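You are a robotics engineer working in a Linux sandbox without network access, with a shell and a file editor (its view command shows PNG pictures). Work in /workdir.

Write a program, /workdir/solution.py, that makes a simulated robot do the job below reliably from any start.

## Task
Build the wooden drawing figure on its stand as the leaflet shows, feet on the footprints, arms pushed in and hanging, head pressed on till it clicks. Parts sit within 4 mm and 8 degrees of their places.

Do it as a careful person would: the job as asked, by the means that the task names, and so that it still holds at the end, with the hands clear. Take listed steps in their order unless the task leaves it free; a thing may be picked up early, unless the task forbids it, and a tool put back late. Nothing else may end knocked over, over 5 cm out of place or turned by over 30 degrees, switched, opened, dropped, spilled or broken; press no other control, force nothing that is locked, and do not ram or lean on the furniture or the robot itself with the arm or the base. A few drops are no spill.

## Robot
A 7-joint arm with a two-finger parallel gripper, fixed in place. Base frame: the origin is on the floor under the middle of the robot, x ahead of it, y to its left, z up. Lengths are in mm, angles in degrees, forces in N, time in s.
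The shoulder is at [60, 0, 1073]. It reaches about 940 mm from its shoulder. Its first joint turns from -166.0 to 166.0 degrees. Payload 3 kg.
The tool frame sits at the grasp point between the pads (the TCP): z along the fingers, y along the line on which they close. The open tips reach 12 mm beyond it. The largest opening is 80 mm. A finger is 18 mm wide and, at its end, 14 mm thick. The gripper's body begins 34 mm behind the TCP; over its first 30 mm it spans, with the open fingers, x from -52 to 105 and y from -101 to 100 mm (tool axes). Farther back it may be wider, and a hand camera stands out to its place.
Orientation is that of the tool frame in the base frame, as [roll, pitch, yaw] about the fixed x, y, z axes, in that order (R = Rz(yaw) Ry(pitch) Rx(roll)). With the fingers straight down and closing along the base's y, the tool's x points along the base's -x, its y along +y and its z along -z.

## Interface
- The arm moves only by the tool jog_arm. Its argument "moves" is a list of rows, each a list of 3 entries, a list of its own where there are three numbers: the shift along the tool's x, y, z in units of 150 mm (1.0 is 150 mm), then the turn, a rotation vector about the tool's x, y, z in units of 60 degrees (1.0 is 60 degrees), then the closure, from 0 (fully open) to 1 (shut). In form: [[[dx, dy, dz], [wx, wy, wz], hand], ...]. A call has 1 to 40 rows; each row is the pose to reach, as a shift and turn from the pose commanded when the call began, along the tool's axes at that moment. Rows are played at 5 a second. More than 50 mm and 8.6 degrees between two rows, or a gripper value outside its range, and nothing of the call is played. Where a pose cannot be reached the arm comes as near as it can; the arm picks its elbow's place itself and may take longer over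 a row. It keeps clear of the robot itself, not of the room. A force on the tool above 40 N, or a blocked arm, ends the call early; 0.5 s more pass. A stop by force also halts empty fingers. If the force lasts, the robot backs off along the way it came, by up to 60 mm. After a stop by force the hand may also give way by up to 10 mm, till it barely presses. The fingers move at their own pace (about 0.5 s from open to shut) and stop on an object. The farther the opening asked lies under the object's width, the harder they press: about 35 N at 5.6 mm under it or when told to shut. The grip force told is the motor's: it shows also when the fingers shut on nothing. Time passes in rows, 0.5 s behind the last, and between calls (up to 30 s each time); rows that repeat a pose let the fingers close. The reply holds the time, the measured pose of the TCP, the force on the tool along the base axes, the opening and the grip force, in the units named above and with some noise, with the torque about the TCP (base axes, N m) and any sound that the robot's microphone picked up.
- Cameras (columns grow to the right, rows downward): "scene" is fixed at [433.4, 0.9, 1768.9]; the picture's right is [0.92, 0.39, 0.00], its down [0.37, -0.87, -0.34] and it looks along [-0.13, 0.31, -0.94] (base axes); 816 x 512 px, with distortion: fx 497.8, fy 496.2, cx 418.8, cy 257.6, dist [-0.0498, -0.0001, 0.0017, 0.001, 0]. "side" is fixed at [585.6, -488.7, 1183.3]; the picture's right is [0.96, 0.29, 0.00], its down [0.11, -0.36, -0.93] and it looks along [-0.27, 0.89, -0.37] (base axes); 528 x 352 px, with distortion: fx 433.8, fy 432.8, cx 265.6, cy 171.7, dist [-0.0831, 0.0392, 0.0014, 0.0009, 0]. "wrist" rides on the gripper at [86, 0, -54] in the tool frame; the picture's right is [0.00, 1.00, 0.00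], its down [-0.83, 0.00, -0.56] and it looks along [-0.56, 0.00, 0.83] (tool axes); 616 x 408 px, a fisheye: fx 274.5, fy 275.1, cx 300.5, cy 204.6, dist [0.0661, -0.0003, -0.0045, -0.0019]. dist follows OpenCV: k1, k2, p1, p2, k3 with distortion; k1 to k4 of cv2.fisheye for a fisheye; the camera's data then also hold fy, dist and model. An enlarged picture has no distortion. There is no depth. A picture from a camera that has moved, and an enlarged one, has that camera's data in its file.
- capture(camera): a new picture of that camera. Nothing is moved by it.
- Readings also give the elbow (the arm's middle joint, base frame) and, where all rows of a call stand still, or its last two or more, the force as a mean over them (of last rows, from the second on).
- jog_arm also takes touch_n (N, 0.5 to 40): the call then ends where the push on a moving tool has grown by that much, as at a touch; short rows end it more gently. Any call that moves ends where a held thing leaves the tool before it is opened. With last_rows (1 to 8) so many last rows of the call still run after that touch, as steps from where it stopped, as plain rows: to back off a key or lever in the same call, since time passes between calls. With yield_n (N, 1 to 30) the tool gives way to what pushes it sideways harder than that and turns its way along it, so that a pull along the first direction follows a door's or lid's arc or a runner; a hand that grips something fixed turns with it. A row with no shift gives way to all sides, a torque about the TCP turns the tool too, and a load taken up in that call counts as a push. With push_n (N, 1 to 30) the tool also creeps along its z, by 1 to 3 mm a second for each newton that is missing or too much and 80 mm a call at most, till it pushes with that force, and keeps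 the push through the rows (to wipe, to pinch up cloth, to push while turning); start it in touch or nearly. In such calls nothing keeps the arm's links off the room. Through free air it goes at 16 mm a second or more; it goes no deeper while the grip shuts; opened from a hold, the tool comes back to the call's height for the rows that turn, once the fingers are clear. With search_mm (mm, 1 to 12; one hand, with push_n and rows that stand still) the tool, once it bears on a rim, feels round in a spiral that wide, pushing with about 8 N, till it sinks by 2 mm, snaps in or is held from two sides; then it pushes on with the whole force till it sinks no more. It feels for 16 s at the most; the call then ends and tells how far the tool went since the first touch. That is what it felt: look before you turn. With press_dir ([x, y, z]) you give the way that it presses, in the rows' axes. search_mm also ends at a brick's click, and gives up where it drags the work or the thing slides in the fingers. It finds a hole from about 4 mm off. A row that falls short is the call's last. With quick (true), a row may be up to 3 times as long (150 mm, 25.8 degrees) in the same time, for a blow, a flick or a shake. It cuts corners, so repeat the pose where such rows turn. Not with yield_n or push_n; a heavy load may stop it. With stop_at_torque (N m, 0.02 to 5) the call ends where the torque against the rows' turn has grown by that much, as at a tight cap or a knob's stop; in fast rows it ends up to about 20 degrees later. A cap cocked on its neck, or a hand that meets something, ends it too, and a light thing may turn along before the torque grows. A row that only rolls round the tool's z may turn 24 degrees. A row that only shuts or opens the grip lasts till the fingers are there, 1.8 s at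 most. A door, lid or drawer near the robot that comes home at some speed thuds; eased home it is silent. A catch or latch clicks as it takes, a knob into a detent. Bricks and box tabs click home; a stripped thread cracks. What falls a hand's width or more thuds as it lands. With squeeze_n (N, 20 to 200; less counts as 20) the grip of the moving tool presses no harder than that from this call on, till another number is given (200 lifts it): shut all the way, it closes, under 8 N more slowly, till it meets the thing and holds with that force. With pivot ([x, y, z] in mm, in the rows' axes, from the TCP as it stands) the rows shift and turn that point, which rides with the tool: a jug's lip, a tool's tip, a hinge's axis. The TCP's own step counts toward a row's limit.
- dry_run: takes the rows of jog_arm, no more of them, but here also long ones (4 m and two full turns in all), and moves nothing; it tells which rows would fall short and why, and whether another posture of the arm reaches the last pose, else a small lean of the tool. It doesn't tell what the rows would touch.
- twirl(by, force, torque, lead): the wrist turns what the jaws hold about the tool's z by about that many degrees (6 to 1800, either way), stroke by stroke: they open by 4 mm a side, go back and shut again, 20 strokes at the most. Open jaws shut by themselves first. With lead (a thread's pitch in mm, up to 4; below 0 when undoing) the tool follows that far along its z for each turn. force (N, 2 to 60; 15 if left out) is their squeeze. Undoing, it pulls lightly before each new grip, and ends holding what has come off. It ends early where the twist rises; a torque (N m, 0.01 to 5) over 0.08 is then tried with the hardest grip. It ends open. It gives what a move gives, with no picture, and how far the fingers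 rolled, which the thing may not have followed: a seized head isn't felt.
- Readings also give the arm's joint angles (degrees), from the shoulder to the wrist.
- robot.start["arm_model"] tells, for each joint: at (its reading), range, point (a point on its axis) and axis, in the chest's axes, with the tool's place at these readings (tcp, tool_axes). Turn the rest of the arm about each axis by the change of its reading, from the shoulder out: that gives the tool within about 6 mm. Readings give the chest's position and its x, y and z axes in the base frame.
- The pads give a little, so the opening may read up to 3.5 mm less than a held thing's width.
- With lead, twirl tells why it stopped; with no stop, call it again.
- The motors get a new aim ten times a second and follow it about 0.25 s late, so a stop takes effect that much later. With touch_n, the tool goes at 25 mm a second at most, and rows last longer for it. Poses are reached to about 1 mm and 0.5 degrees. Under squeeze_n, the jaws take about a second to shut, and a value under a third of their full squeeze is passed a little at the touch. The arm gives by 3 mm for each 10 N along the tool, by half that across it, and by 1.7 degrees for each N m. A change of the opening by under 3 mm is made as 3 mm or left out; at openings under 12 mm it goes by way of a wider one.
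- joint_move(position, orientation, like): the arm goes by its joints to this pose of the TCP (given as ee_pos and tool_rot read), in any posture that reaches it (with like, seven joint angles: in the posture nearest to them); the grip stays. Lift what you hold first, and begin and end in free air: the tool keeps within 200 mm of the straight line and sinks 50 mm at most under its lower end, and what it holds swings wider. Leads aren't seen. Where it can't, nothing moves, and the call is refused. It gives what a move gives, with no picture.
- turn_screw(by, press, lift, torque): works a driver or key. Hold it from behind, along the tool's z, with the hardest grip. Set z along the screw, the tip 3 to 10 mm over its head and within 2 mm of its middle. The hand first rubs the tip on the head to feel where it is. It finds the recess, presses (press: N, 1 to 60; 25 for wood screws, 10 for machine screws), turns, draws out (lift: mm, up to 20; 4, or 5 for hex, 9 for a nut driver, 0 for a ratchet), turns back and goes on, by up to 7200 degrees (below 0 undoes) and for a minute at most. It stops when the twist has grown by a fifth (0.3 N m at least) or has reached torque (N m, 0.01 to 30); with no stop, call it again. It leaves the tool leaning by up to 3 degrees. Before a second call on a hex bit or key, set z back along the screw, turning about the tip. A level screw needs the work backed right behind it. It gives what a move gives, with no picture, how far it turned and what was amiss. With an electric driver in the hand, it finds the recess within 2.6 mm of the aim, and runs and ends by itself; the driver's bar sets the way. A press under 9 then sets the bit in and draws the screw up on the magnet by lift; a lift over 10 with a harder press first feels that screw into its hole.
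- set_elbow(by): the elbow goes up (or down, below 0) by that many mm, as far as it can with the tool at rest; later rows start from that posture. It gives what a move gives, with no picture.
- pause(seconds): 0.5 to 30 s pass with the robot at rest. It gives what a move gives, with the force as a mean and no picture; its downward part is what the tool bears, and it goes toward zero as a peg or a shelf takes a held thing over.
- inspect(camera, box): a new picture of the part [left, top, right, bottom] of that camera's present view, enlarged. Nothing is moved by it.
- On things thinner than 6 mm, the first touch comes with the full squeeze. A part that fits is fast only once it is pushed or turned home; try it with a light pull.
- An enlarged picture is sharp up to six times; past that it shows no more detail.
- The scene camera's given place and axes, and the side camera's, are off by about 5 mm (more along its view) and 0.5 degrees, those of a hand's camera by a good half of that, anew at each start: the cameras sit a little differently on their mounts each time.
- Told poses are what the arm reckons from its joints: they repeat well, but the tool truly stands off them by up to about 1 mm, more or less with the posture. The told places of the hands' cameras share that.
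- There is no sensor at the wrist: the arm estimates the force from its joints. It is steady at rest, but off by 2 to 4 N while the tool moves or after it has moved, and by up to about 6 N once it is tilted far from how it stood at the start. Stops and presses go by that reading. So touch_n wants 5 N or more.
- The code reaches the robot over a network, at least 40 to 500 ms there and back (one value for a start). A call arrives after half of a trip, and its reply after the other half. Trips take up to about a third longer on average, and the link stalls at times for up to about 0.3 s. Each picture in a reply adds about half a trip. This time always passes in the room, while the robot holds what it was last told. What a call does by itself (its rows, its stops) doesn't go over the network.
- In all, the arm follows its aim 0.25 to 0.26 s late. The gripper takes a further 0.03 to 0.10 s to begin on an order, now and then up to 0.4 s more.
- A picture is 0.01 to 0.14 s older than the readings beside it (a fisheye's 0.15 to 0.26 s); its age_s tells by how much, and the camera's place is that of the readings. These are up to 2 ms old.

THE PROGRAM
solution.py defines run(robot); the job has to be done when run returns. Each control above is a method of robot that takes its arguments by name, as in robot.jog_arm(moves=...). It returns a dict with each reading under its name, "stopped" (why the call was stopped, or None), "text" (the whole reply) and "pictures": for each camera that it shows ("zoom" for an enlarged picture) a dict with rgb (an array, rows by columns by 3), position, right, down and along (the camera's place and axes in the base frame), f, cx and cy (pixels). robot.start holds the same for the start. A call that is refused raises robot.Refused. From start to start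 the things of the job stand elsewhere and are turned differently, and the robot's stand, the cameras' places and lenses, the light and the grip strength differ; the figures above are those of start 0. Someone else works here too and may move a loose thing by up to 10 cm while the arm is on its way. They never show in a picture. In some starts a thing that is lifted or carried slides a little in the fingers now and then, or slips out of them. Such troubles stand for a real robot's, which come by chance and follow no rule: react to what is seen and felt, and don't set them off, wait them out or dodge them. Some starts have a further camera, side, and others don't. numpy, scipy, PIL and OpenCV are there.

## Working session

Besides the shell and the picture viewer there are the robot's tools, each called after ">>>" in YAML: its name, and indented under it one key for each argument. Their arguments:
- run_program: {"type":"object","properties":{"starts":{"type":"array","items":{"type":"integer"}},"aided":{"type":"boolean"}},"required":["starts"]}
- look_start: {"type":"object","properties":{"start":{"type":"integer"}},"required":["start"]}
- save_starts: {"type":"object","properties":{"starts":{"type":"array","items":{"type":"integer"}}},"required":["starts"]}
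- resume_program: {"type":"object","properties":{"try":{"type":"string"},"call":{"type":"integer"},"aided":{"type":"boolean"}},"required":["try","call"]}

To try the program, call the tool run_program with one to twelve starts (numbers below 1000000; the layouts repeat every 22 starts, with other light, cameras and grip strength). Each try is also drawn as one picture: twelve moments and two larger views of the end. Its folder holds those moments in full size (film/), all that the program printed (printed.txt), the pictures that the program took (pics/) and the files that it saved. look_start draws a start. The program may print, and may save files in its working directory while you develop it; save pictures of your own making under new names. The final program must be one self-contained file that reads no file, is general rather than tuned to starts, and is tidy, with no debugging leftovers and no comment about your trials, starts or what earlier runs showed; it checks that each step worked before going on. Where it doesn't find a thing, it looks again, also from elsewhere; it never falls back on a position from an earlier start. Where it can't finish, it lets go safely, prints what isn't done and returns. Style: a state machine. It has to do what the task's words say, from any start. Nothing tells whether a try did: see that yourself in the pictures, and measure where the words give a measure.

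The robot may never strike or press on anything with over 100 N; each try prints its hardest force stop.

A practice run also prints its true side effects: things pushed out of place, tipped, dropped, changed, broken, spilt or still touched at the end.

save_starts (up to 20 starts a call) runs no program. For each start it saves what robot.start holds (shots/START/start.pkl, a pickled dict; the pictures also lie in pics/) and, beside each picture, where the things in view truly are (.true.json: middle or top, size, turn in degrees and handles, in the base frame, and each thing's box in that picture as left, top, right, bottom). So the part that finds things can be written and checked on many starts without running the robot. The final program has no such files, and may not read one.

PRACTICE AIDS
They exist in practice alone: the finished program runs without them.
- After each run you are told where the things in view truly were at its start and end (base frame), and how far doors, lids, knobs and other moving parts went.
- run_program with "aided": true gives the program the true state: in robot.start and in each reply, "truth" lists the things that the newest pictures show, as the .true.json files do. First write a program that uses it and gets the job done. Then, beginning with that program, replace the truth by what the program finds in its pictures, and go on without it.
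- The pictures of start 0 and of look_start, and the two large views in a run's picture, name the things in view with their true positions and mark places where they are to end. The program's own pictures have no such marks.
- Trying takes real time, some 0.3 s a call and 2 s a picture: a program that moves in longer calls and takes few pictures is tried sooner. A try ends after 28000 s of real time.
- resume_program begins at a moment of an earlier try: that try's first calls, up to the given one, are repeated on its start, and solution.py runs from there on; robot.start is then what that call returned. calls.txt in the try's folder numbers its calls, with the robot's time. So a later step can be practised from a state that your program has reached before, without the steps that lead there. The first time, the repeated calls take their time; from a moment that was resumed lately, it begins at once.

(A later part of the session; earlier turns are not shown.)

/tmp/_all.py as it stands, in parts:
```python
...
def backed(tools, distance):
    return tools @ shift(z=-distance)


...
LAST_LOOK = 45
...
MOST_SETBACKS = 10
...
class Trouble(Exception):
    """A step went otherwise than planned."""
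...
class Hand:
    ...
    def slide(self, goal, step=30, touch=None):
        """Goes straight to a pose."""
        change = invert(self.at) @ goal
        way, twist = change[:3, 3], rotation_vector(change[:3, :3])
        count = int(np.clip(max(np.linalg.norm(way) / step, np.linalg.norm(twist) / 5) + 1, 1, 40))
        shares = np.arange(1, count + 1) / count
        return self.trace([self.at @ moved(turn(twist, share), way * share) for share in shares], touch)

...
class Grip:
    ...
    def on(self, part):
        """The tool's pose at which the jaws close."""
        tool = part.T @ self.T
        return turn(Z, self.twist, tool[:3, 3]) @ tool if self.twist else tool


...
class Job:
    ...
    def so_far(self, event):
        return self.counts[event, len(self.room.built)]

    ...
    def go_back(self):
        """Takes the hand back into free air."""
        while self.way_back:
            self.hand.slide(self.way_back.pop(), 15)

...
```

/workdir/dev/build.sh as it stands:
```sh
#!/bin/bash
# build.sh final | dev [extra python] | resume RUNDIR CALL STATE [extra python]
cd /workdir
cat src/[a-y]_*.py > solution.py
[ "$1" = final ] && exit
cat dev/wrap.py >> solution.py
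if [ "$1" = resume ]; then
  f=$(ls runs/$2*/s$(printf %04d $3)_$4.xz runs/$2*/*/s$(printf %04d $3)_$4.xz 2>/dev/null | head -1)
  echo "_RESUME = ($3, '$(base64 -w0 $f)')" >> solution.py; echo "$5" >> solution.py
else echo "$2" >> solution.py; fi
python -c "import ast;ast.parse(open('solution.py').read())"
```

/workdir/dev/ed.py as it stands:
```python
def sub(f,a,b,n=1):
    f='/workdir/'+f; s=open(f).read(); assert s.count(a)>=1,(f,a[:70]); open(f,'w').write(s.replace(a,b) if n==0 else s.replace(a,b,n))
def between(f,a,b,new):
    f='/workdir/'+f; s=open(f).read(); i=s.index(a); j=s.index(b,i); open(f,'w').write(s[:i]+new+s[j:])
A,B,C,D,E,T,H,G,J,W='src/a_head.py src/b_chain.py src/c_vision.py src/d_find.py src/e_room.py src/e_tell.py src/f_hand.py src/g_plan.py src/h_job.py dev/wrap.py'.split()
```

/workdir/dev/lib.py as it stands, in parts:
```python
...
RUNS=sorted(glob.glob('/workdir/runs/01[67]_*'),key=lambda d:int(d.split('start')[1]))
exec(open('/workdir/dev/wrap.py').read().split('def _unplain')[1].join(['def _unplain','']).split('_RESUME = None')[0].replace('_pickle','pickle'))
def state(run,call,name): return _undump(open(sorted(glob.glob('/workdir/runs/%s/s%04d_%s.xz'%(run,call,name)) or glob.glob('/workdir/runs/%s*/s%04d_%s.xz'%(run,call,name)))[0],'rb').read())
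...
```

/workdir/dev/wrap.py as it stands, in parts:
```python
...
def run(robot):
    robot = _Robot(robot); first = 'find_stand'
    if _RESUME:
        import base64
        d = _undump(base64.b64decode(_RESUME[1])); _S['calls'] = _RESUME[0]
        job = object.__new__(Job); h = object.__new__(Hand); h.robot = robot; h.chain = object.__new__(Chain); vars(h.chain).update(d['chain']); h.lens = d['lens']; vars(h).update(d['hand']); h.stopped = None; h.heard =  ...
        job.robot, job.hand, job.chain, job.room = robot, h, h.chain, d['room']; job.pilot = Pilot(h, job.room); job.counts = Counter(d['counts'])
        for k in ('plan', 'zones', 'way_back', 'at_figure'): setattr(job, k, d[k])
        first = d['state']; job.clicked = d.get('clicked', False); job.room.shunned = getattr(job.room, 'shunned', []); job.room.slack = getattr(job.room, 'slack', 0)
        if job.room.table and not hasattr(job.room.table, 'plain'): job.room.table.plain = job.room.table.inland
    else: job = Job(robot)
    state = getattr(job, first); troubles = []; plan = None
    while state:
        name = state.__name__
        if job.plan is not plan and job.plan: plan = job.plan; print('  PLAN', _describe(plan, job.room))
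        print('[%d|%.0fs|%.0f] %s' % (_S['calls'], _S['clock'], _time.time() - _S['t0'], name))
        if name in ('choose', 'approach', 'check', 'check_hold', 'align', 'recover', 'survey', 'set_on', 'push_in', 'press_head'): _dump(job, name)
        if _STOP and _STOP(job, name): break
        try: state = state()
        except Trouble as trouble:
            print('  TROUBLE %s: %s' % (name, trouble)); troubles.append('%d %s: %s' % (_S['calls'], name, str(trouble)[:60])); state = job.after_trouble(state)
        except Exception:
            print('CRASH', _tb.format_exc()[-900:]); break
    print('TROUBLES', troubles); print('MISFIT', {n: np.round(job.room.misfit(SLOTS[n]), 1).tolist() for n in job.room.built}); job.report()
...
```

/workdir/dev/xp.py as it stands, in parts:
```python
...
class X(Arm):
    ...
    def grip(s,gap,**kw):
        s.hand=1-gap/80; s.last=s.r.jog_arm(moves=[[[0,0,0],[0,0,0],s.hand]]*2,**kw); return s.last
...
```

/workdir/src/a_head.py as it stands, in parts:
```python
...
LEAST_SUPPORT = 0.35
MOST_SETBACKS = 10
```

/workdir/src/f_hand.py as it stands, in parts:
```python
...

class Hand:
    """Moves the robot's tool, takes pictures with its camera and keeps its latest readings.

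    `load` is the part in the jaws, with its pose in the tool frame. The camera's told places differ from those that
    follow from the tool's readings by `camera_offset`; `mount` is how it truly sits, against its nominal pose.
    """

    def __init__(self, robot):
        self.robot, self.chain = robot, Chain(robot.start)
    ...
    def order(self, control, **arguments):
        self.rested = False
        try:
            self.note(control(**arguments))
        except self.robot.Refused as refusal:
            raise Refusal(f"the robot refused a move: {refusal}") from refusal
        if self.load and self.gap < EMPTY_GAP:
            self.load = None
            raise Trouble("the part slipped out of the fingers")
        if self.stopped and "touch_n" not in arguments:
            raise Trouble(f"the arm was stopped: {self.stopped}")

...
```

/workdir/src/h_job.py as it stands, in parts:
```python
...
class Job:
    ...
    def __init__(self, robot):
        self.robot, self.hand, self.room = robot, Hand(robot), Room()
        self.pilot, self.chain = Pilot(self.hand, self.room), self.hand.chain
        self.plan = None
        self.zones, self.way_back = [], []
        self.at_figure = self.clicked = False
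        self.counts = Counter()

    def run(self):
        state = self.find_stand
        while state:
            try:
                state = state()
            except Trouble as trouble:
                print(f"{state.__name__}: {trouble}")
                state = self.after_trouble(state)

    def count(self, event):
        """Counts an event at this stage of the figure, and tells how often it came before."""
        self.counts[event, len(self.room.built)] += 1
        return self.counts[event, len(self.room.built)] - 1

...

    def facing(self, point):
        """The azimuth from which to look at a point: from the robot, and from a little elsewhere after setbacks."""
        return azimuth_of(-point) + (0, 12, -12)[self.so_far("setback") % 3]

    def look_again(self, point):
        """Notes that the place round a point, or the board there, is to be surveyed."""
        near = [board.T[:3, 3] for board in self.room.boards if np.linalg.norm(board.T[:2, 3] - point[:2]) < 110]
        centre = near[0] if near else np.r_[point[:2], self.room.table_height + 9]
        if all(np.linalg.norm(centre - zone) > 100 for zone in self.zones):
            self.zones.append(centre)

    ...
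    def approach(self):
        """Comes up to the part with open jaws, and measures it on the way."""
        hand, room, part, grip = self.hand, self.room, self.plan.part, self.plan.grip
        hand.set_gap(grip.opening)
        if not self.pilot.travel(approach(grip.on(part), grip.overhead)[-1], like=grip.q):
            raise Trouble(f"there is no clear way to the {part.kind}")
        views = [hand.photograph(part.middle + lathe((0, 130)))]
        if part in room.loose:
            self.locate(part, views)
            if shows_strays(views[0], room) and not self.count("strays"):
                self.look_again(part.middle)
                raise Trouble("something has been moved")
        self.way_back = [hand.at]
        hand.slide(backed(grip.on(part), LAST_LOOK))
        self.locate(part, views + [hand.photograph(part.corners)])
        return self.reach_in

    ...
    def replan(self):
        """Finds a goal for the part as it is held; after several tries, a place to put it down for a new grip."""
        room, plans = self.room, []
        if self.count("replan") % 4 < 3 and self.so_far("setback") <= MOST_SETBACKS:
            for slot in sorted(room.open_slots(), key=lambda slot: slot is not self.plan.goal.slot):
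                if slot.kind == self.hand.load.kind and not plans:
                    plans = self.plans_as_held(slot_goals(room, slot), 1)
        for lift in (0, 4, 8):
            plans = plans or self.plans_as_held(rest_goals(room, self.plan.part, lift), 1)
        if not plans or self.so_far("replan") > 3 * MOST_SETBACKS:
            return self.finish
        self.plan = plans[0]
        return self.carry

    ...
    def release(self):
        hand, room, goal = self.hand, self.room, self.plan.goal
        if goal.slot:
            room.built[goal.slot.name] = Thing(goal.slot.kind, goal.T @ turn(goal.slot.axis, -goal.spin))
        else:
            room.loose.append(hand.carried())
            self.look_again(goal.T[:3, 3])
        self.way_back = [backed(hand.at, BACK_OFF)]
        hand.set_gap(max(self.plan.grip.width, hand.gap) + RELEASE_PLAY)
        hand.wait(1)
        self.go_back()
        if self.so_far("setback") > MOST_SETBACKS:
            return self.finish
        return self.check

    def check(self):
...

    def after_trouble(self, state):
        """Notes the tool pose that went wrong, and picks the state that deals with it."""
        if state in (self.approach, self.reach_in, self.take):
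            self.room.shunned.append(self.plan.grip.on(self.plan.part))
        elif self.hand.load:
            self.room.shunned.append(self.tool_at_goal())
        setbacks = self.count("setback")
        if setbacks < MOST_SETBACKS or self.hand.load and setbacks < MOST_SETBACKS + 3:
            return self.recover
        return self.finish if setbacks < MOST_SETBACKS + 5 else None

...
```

View /workdir/runs/041_start28/film.png

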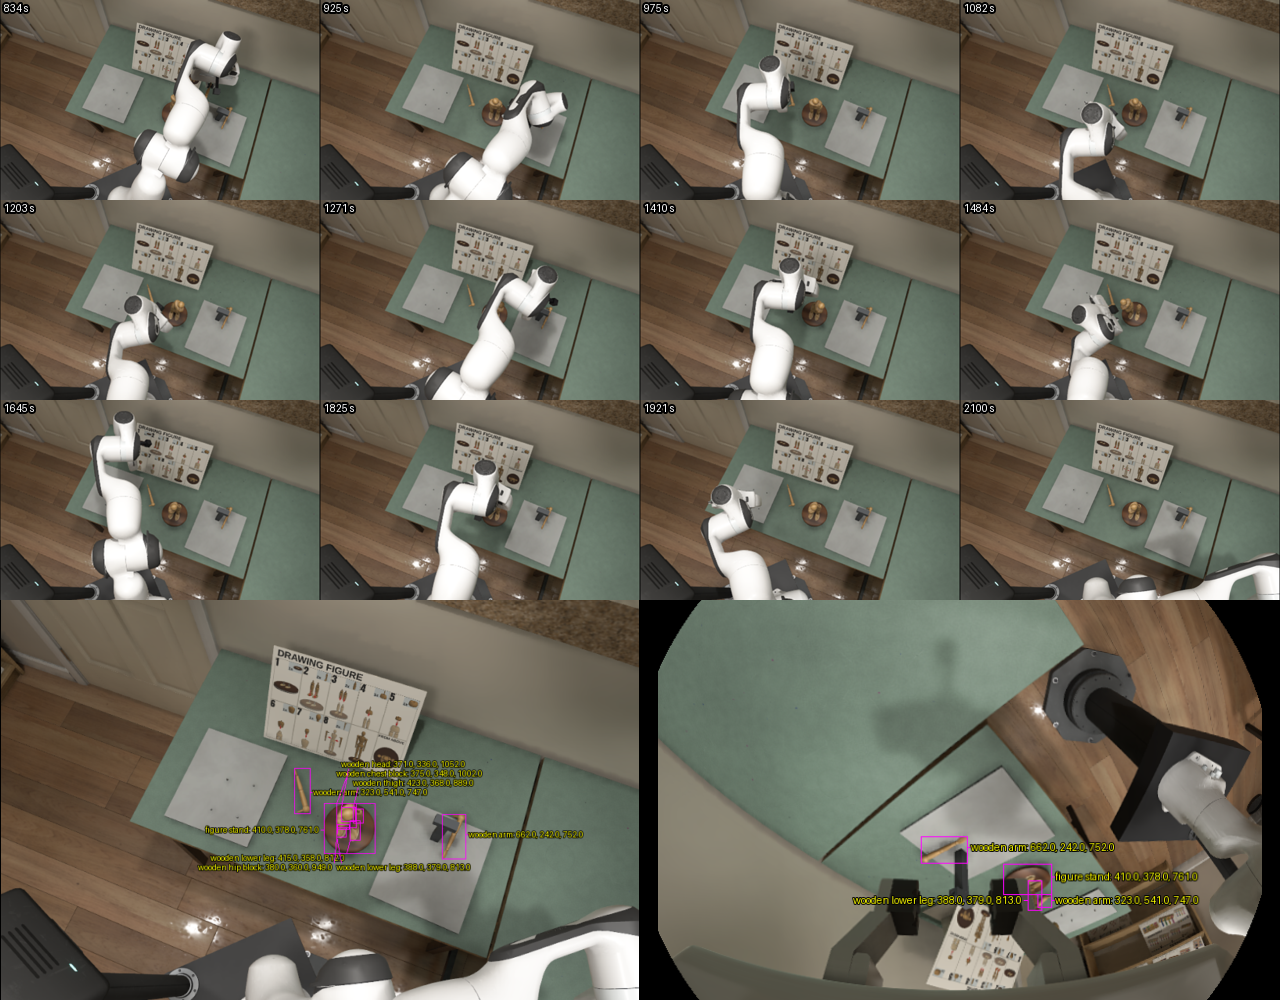

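```bash
cd /workdir; cat > /tmp/e5.py <<'E'
import sys; sys.path.insert(0,'/workdir/dev')
from ed import *
sub(H,'''class Hand:''','''class Collision(Trouble):
    """The arm ran into something."""


class Hand:''')
sub(H,'''raise Trouble(f"the arm was stopped: {self.stopped}")''','''raise Collision(f"the arm was stopped: {self.stopped}")''')
sub(J,'''state = self.after_trouble(state)''','''state = self.after_trouble(state, trouble)''')
sub(W,'''job.after_trouble(state)''','''job.after_trouble(state, trouble)''')
sub(J,'''    def after_trouble(self, state):''','''    def after_trouble(self, state, trouble):''')
sub(J,'''        setbacks = self.count("setback")
''','''        if isinstance(trouble, Collision) and self.count("collision"):
            self.counts["setback", len(self.room.built)] += MOST_SETBACKS // 2
        setbacks = self.count("setback")
''')
sub(J,'''        hand.slide(backed(grip.on(part), LAST_LOOK))
        self.locate''','''        if hand.slide(backed(grip.on(part), LAST_LOOK), 5, touch=15):
            self.look_again(part.middle)
            raise Collision(f"the hand met something on the way to the {part.kind}")
        self.locate''')
E
python3 /tmp/e5.py; grep -n "def after_trouble" -A16 src/h_job.py
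```

```text
529:    def after_trouble(self, state, trouble):
530-        """Notes the tool pose that went wrong, and picks the state that deals with it."""
531-        if state in (self.approach, self.reach_in, self.take):
532-            self.room.shunned.append(self.plan.grip.on(self.plan.part))
533-        elif self.hand.load:
534-            self.room.shunned.append(self.tool_at_goal())
535-        if isinstance(trouble, Collision) and self.count("collision"):
536-            self.counts["setback", len(self.room.built)] += MOST_SETBACKS // 2
537-        setbacks = self.count("setback")
538-        if setbacks < MOST_SETBACKS or self.hand.load and setbacks < MOST_SETBACKS + 3:
539-            return self.recover
540-        return self.finish if setbacks < MOST_SETBACKS + 5 else None
541-
542-    def go_back(self):
543-        """Takes the hand back into free air."""
544-        while self.way_back:
545-            self.hand.slide(self.way_back.pop(), 15)
```

```bash
cd /workdir; cat > /tmp/e6.py <<'E'
import sys; sys.path.insert(0,'/workdir/dev')
from ed import *
between(J,'''        if isinstance(trouble, Collision) and''','''    def go_back(self)''','''        self.count("setback")
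        self.collisions += isinstance(trouble, Collision)
        if state == self.finish:
            return self.finish if self.count("finish") < 2 else None
        may_put_down = self.hand.load and self.gives_up() and self.count("put down") < 3
        return self.recover if may_put_down or not self.gives_up() else self.finish

''')
sub(J,'''    def facing(self, point):''','''    def gives_up(self):
        return self.so_far("setback") > MOST_SETBACKS or self.collisions > MOST_COLLISIONS

    def facing(self, point):''')
sub(J,'''        self.counts = Counter()
''','''        self.counts, self.collisions = Counter(), 0
''')
sub(J,'''< 3 and self.so_far("setback") <= MOST_SETBACKS:''','''< 3 and not self.gives_up():''')
sub(J,'''        if self.so_far("setback") > MOST_SETBACKS:
            return self.finish
        return self.check
''','''        return self.finish if self.gives_up() else self.check
''')
sub(A,'''MOST_SETBACKS = 10''','''MOST_SETBACKS = 10
MOST_COLLISIONS = 2''')
sub(W,'''job.counts = Counter(d['counts'])''','''job.counts = Counter(d['counts']); job.collisions = 0''')
E
python3 /tmp/e6.py; dev/build.sh resume 038_start26 184 choose "GRIP_SITES['lower leg'].pop()"
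```

```text
(no output)
```

>>> resume_program:
  try: "038_start26"
  call: 184

```text
start 26: the program ran to its end; ended at 1818 s after 1190 calls; force stops 0; side effects: none; picture: runs/042_start26/film.png
truly, at the start (base frame, mm): figure stand middle [646.0, -39.0, 761.0], turned -87.0 degrees; wooden lower leg middle [570.0, 301.0, 799.0], turned -76.0 degrees; wooden thigh middle [680.0, 304.0, 791.0], turned -121.0 degrees; wooden arm middle [636.0, -389.0, 756.0], turned 36.0 degrees; wooden lower leg middle [531.0, 493.0, 750.0], turned 134.0 degrees; wooden thigh middle [640.0, 250.0, 791.0], turned -18.0 degrees; wooden arm middle [544.0, -293.0, 756.0], turned -49.0 degrees; wooden hip block middle [550.0, -366.0, 784.0], turned -159.0 degrees; wooden waist ball middle [728.0, 387.0, 758.0], turned 60.0 degrees; wooden chest block middle [757.0, -383.0, 786.0], turned 67.0 degrees; wooden head middle [725.0, -235.0, 762.0], turned 89.0 degrees; leg parts board middle [653.0, 305.0, 749.0], turned -90.0 degrees
truly, at the end (base frame, mm): figure stand middle [646.0, -39.0, 761.0], turned -87.0 degrees; wooden lower leg middle [633.0, -23.0, 812.0], turned -86.0 degrees; wooden thigh middle [645.0, -22.0, 888.0], turned -178.0 degrees; wooden arm middle [645.0, -8.0, 954.0], turned -87.0 degrees; wooden lower leg middle [635.0, -57.0, 812.0], turned -88.0 degrees; wooden thigh middle [647.0, -56.0, 888.0], turned 162.0 degrees; wooden arm middle [647.0, -70.0, 954.0], turned 92.0 degrees; wooden hip block middle [646.0, -39.0, 952.0], turned 92.0 degrees; wooden waist ball middle [646.0, -39.0, 960.0], turned 154.0 degrees; wooden chest block middle [646.0, -39.0, 1006.0], turned 92.0 degrees; wooden head middle [646.0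, -39.0, 1057.0], turned -81.0 degrees
TROUBLES ['184 choose: the lower leg cannot be gripped where it is', '400 carry: the part slipped out of the fingers', '582 carry: the part slipped out of the fingers', '962 check: the left arm is not to be seen in its place', '1037 approach: the arm lies otherwise than it seemed', '1044 approach: the arm lies otherwise than it seemed', "1058 carry: there is no clear way to the part's place", "1059 carry: there is no clear way to the part's place"]
MISFIT {'right lower leg': [-0.9, 2.4], 'left lower leg': [-1.0, 0.5], 'left thigh': [0.3, 0.0], 'right thigh': [0.6, 0.0], 'hip block': [-0.5, -0.7], 'waist ball': [0.0, 0.0], 'chest block': [0.4, -0.2], 'head': [-0.2, 0.0], 'left arm': [-0.7, -0.0], 'right arm': [-1.3, 0.3]}
The figure is built.
```

```bash
cd /workdir; L=runs/042_start26/log.txt; awk '/^\[3[0-9][0-9]\|/{exit} {print}' $L | grep -E "PLAN|TROUBLE|parts|loose|nudge|prints" | cut -c1-200; echo ...; awk '/^\[9[0-9][0-9]\|/{f=1} f{print}' $L | grep -vE "built (left|right) (lower|thigh)|built (hip|waist|head)|sights|^\[.*(choose|recover|reach_in|take|carry|check_hold)$" | cut -c1-170 | head -90
```

```text
  PLAN right lower leg tilt 0 cost 20.00 | z 74.5 open 21/37 tw 0 | pick lean 0 | place lean 0 from 47 cam - spin 0 | exit [ 0.  0. 50.]
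  TROUBLE choose: the lower leg cannot be gripped where it is
    parts [('thigh', [640, 251, 791], 0), ('thigh', [680, 304, 791], 0), ('head', [726, -234, 763], 79), ('lower leg', [724, 22, 751], 88)] strays 945
  PLAN NUDGE lower leg by [-27.   74.2   0. ] lean 0 cost 0.3
    loose lower leg   n1 sup 0.89/93 d [ 0.4 -0.2 -0. ] [-0.  -0.1  0.1]
    loose lower leg   n2 sup 0.84/331 d [-0.4  0.7 -0.9] [-0.5  0.3  0. ]
[221|291s|147] nudge
    parts [('thigh', [640, 251, 791], 0), ('waist ball', [729, 388, 758], 0), ('thigh', [680, 305, 791], 0), ('lower leg', [714, 52, 751], 89)] strays 1212
  PLAN REST lower leg tilt 89 cost 3.53 | z 70.4 open 21/37 tw 0 | pick lean 9 | place lean 80 from -154 cam up spin 0 | exit [ 0.  0. 50.]
    loose lower leg   n1 sup 0.94/87 d [ 0.4 -0.7 -0. ] [-0.  -0.2  0.3]
    loose lower leg   n2 sup 0.87/348 d [ 0.2  0.5 -0. ] [-0.2 -0.1  0.1]
...
    held  arm         sup 0.47/154 d [ 1.8 -3.   1.7] [ -2.  -36.7  -0.2] gap 9.6
[911|1204s|860] align
    built chest block     n1 sup 1.00/187 vs drawn [-1.9  0.7  0.4] [ 0.1  0.  -0.2]
    held  arm         sup 0.40/186 d [-2.7  4.   2.4] [23.4  1.  34.5] gap 9.6
    built chest block     n3 sup 0.88/586 vs drawn [-1.7  0.4  0.5] [ 0.1  0.  -0.2]
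[926|1216s|875] push_in
    hover err [-0.24, -0.01, 1.21] hop [0. 0. 0.]
    leanfit 0.90/178  tip [-2.2  0.2  1.2] lean -0.5 F [-3.6  0.8 -0.8]
    leanfit 0.88/180  tip [5.7 0.3 1.4] lean -0.8 F [-3.2  0.7 -1.4]
    leanfit 0.89/185  tip [10.7  0.5  1. ] lean -0.8 F [-3.7  0.1 -0.6]
    leanfit 0.93/182  tip [16.6  0.3  2.6] lean -0.8 F [-4.   0.5  0.3]
    hover err [-0.31, -0.02, 2.57] hop [ 0. -0. -0.]
[942|1237s|899] release
      heard thud call 943
[945|1241s|904] check
    built chest block     n6 sup 0.96/256 vs drawn [-1.2  0.4 -0.2] [ 0.1  0.  -0.2]
    built left arm        n6 sup 0.10/194 vs drawn [-3.9 -2.5 -1.4] [73.6  0.1  0. ]
  TROUBLE check: the left arm is not to be seen in its place
[963|1263s|927] find_figure
[977|1280s|942] check
    built chest block     n9 sup 0.75/386 vs drawn [-0.8  0.1 -0.1] [ 0.1  0.  -0.3]
    built left arm        n9 sup 0.14/678 vs drawn [ 2.9  3.2 -0.9] [-35.1  -0.5   0.3]
[1000|1303s|968] survey
    parts [('arm', [638, -124, 764], 83)] strays 0
  PLAN right arm tilt 83 cost 23.59 | z -67.0 open 14/30 tw 0 | pick lean 23 | place lean 46 from -124 cam up spin 60 | exit [-28.  28. 210.]
[1026|1338s|999] approach
    loose arm         n1 sup 0.81/104 d [ 0.8 -1.   0. ] [-0.  -0.   0.2]
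    loose arm         n2 sup 0.81/310 d [ -9.4 -10.1  -6.7] [-2.6 89.2 11.6]
  TROUBLE approach: the arm lies otherwise than it seemed
  PLAN right arm tilt 83 cost 23.58 | z -56.0 open 14/30 tw 0 | pick lean 23 | place lean 100 from 155 cam up spin 0 | exit [-28.  28. 210.]
[1039|1364s|1016] approach
    loose arm         n1 sup 0.90/118 d [-5.2 -0.4  3.2] [-1.4 44.7  5.7]
  TROUBLE approach: the arm lies otherwise than it seemed
  PLAN left arm tilt 82 cost 23.47 | z -67.9 open 14/30 tw 0 | pick lean 31 | place lean 54 from -66 cam up spin -60 | exit [  0.   0. 210.]
[1045|1372s|1025] approach
    loose arm         n1 sup 0.87/117 d [-0.2  0.8 -0. ] [-0.   0.   0.1]
    loose arm         n2 sup 0.87/331 d [ 0.  -0.2 -0.4] [0.2 0.2 0.1]
  TROUBLE carry: there is no clear way to the part's place
[1059|1399s|1046] replan
  PLAN left arm tilt 82 cost 3.65 | z -67.8 open 14/30 tw 0 | pick lean 31 | place lean 77 from -70 cam up spin -35 | exit 
  TROUBLE carry: there is no clear way to the part's place
[1060|1402s|1050] replan
  PLAN left arm tilt 82 cost 4.03 | z -67.8 open 14/30 tw 0 | pick lean 31 | place lean 29 from -46 cam up spin -90 | exit 
    held  arm         sup 1.00/164 d [-2.6 -1.7 -2.5] [-3.  -3.2 -0.6] gap 12.7
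[1068|1414s|1065] replan
  PLAN left arm tilt 82 cost 4.15 | z -64.5 open 14/30 tw 0 | pick lean 33 | place lean 98 from -68 cam up spin -17 | exit 
    held  arm         sup 0.87/236 d [-1.2  1.1  0.8] [12.9  1.9  5.3] gap 12.7
[1079|1431s|1091] align
    built chest block     n1 sup 0.95/153 vs drawn [-1.9  0.5  0.7] [ 0.1  0.  -0.3]
    held  arm         sup 0.96/233 d [-2.3 -0.4  0.6] [-0.7  2.8 -0.3] gap 12.7
    built chest block     n3 sup 0.92/487 vs drawn [-1.9  0.3  0.7] [ 0.2 -0.  -0.3]
[1094|1442s|1107] push_in
    hover err [0.57, 0.03, -0.53] hop [0. 0. 0.]
    leanfit 0.95/147  tip [-2.  -0.5 -0.4] lean 0.1 F [-2.8  0.1  0.2]
    leanfit 0.95/151  tip [ 4.7 -0.4 -0. ] lean 0.0 F [-2.6  0.6 -0.2]
    leanfit 0.95/153  tip [11.1 -0.1 -0.1] lean -0.0 F [-4.3 -0.1 -0.5]
    leanfit 0.97/160  tip [14.5 -0.1  0.1] lean 0.2 F [-3.4  0.6 -0.5]
    hover err [0.09, 0.0, 0.08] hop [ 0. -0.  0.]
[1110|1459s|1142] release
[1113|1464s|1149] check
    built chest block     n9 sup 0.77/380 vs drawn [-0.8  0.3 -0.4] [0.2 0.  0.2]
    built left arm        n9 sup 0.72/771 vs drawn [-1.2  1.4 -1.9] [3.2 2.  0.5]
  PLAN left arm tilt 4 cost 1.75 | z -40.5 open 16/32 tw 0 | pick lean 52 | place lean 50 from 2 cam down spin 0 | exit 
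[1138|1490s|1179] approach
    built left arm        n2 sup 0.95/19 vs drawn [-0.3  0.1 -1.3] [3.6 1.8 0.5]
[1149|1512s|1195] set_right
[1152|1516s|1208] release
[1155|1521s|1211] check
    built chest block     n9 sup 0.76/411 vs drawn [-0.4 -0.2  0.6] [ 0.2  0.1 -1.8]
    built left arm        n9 sup 0.70/736 vs drawn [-1.1 -1.  -0.4] [0.1 2.  0. ]
  PLAN REST arm tilt 90 cost 6.36 | z -77.9 open 14/44 tw 30 | pick lean 20 | place lean 20 from 94 cam up spin 0 | exit [  0.   0. 120.]
[1179|1545s|1240] approach
    loose arm         n1 sup 0.98/129 d [ 1.3 -0.1 -0. ] [ 0.1 -0.1 -0.3]
    loose arm         n2 sup 0.85/383 d [ 0.7  0.6 -0.9] [-0.2 -0.3 -0.3]
    held  arm         sup 0.95/260 d [-0.1 -1.1  0.9] [0.5 0.3 1.5] gap 12.7
[1203|1591s|1286] set_down
[1205|1596s|1291] release
[1208|1601s|1294] check
    built chest block     n9 sup 0.77/363 vs drawn [-0.4 -0.1 -0.4] [ 0.2  0.1 -1.8]
    built left arm        n9 sup 0.67/722 vs drawn [-1.  -1.1 -1.3] [ 0.2  2.1 -0.2]
[1233|1633s|1332] survey
    parts [('arm', [546, 87, 748], 88)] strays 0
  PLAN right arm tilt 88 cost 1.79 | z -44.0 open 16/32 tw 0 | pick lean 2 | place lean 32 from 113 cam up spin -60 | exit [ 0.  0. 50.]
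[1258|1666s|1359] approach
    loose arm         n1 sup 0.96/115 d [ 0.3  0.1 -0. ] [-0.   0.   0.2]
    loose arm         n2 sup 0.94/375 d [-0.1  0.2 -1.1] [ 0.6 -0.7 -0. ]
    held  arm         sup 0.97/233 d [-0.2 -0.6 -0.4] [-0.2  0.2 -0.2] gap 13.9
[1280|1703s|1388] align
    built chest block     n1 sup 0.95/95 vs drawn [ 1.3 -0.6 -0.4] [ 0.2  0.1 -1.7]
    held  arm         sup 0.93/226 d [ 3.   0.2 -0.5] [0.5 0.4 0.3] gap 13.3
```

```bash
cd /workdir; wc -l src/*.py; ls runs | tail -8; cat dev/build.sh
```

```text
   289 src/a_head.py
    71 src/b_chain.py
   253 src/c_vision.py
   247 src/d_find.py
   187 src/e_room.py
   100 src/e_tell.py
   206 src/f_hand.py
   325 src/g_plan.py
   600 src/h_job.py
  2278 total
038_start26
038_start28
038_start30
038_start36
039_start28
040_start28
041_start28
042_start26
#!/bin/bash
# build.sh final | dev [extra python] | resume RUNDIR CALL STATE [extra python]
cd /workdir
cat src/[a-y]_*.py > solution.py
[ "$1" = final ] && exit
cat dev/wrap.py >> solution.py
if [ "$1" = resume ]; then
  f=$(ls runs/$2*/s$(printf %04d $3)_$4.xz runs/$2*/*/s$(printf %04d $3)_$4.xz 2>/dev/null | head -1)
  echo "_RESUME = ($3, '$(base64 -w0 $f)')" >> solution.py; echo "$5" >> solution.py
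else echo "$2" >> solution.py; fi
python -c "import ast;ast.parse(open('solution.py').read())"
```

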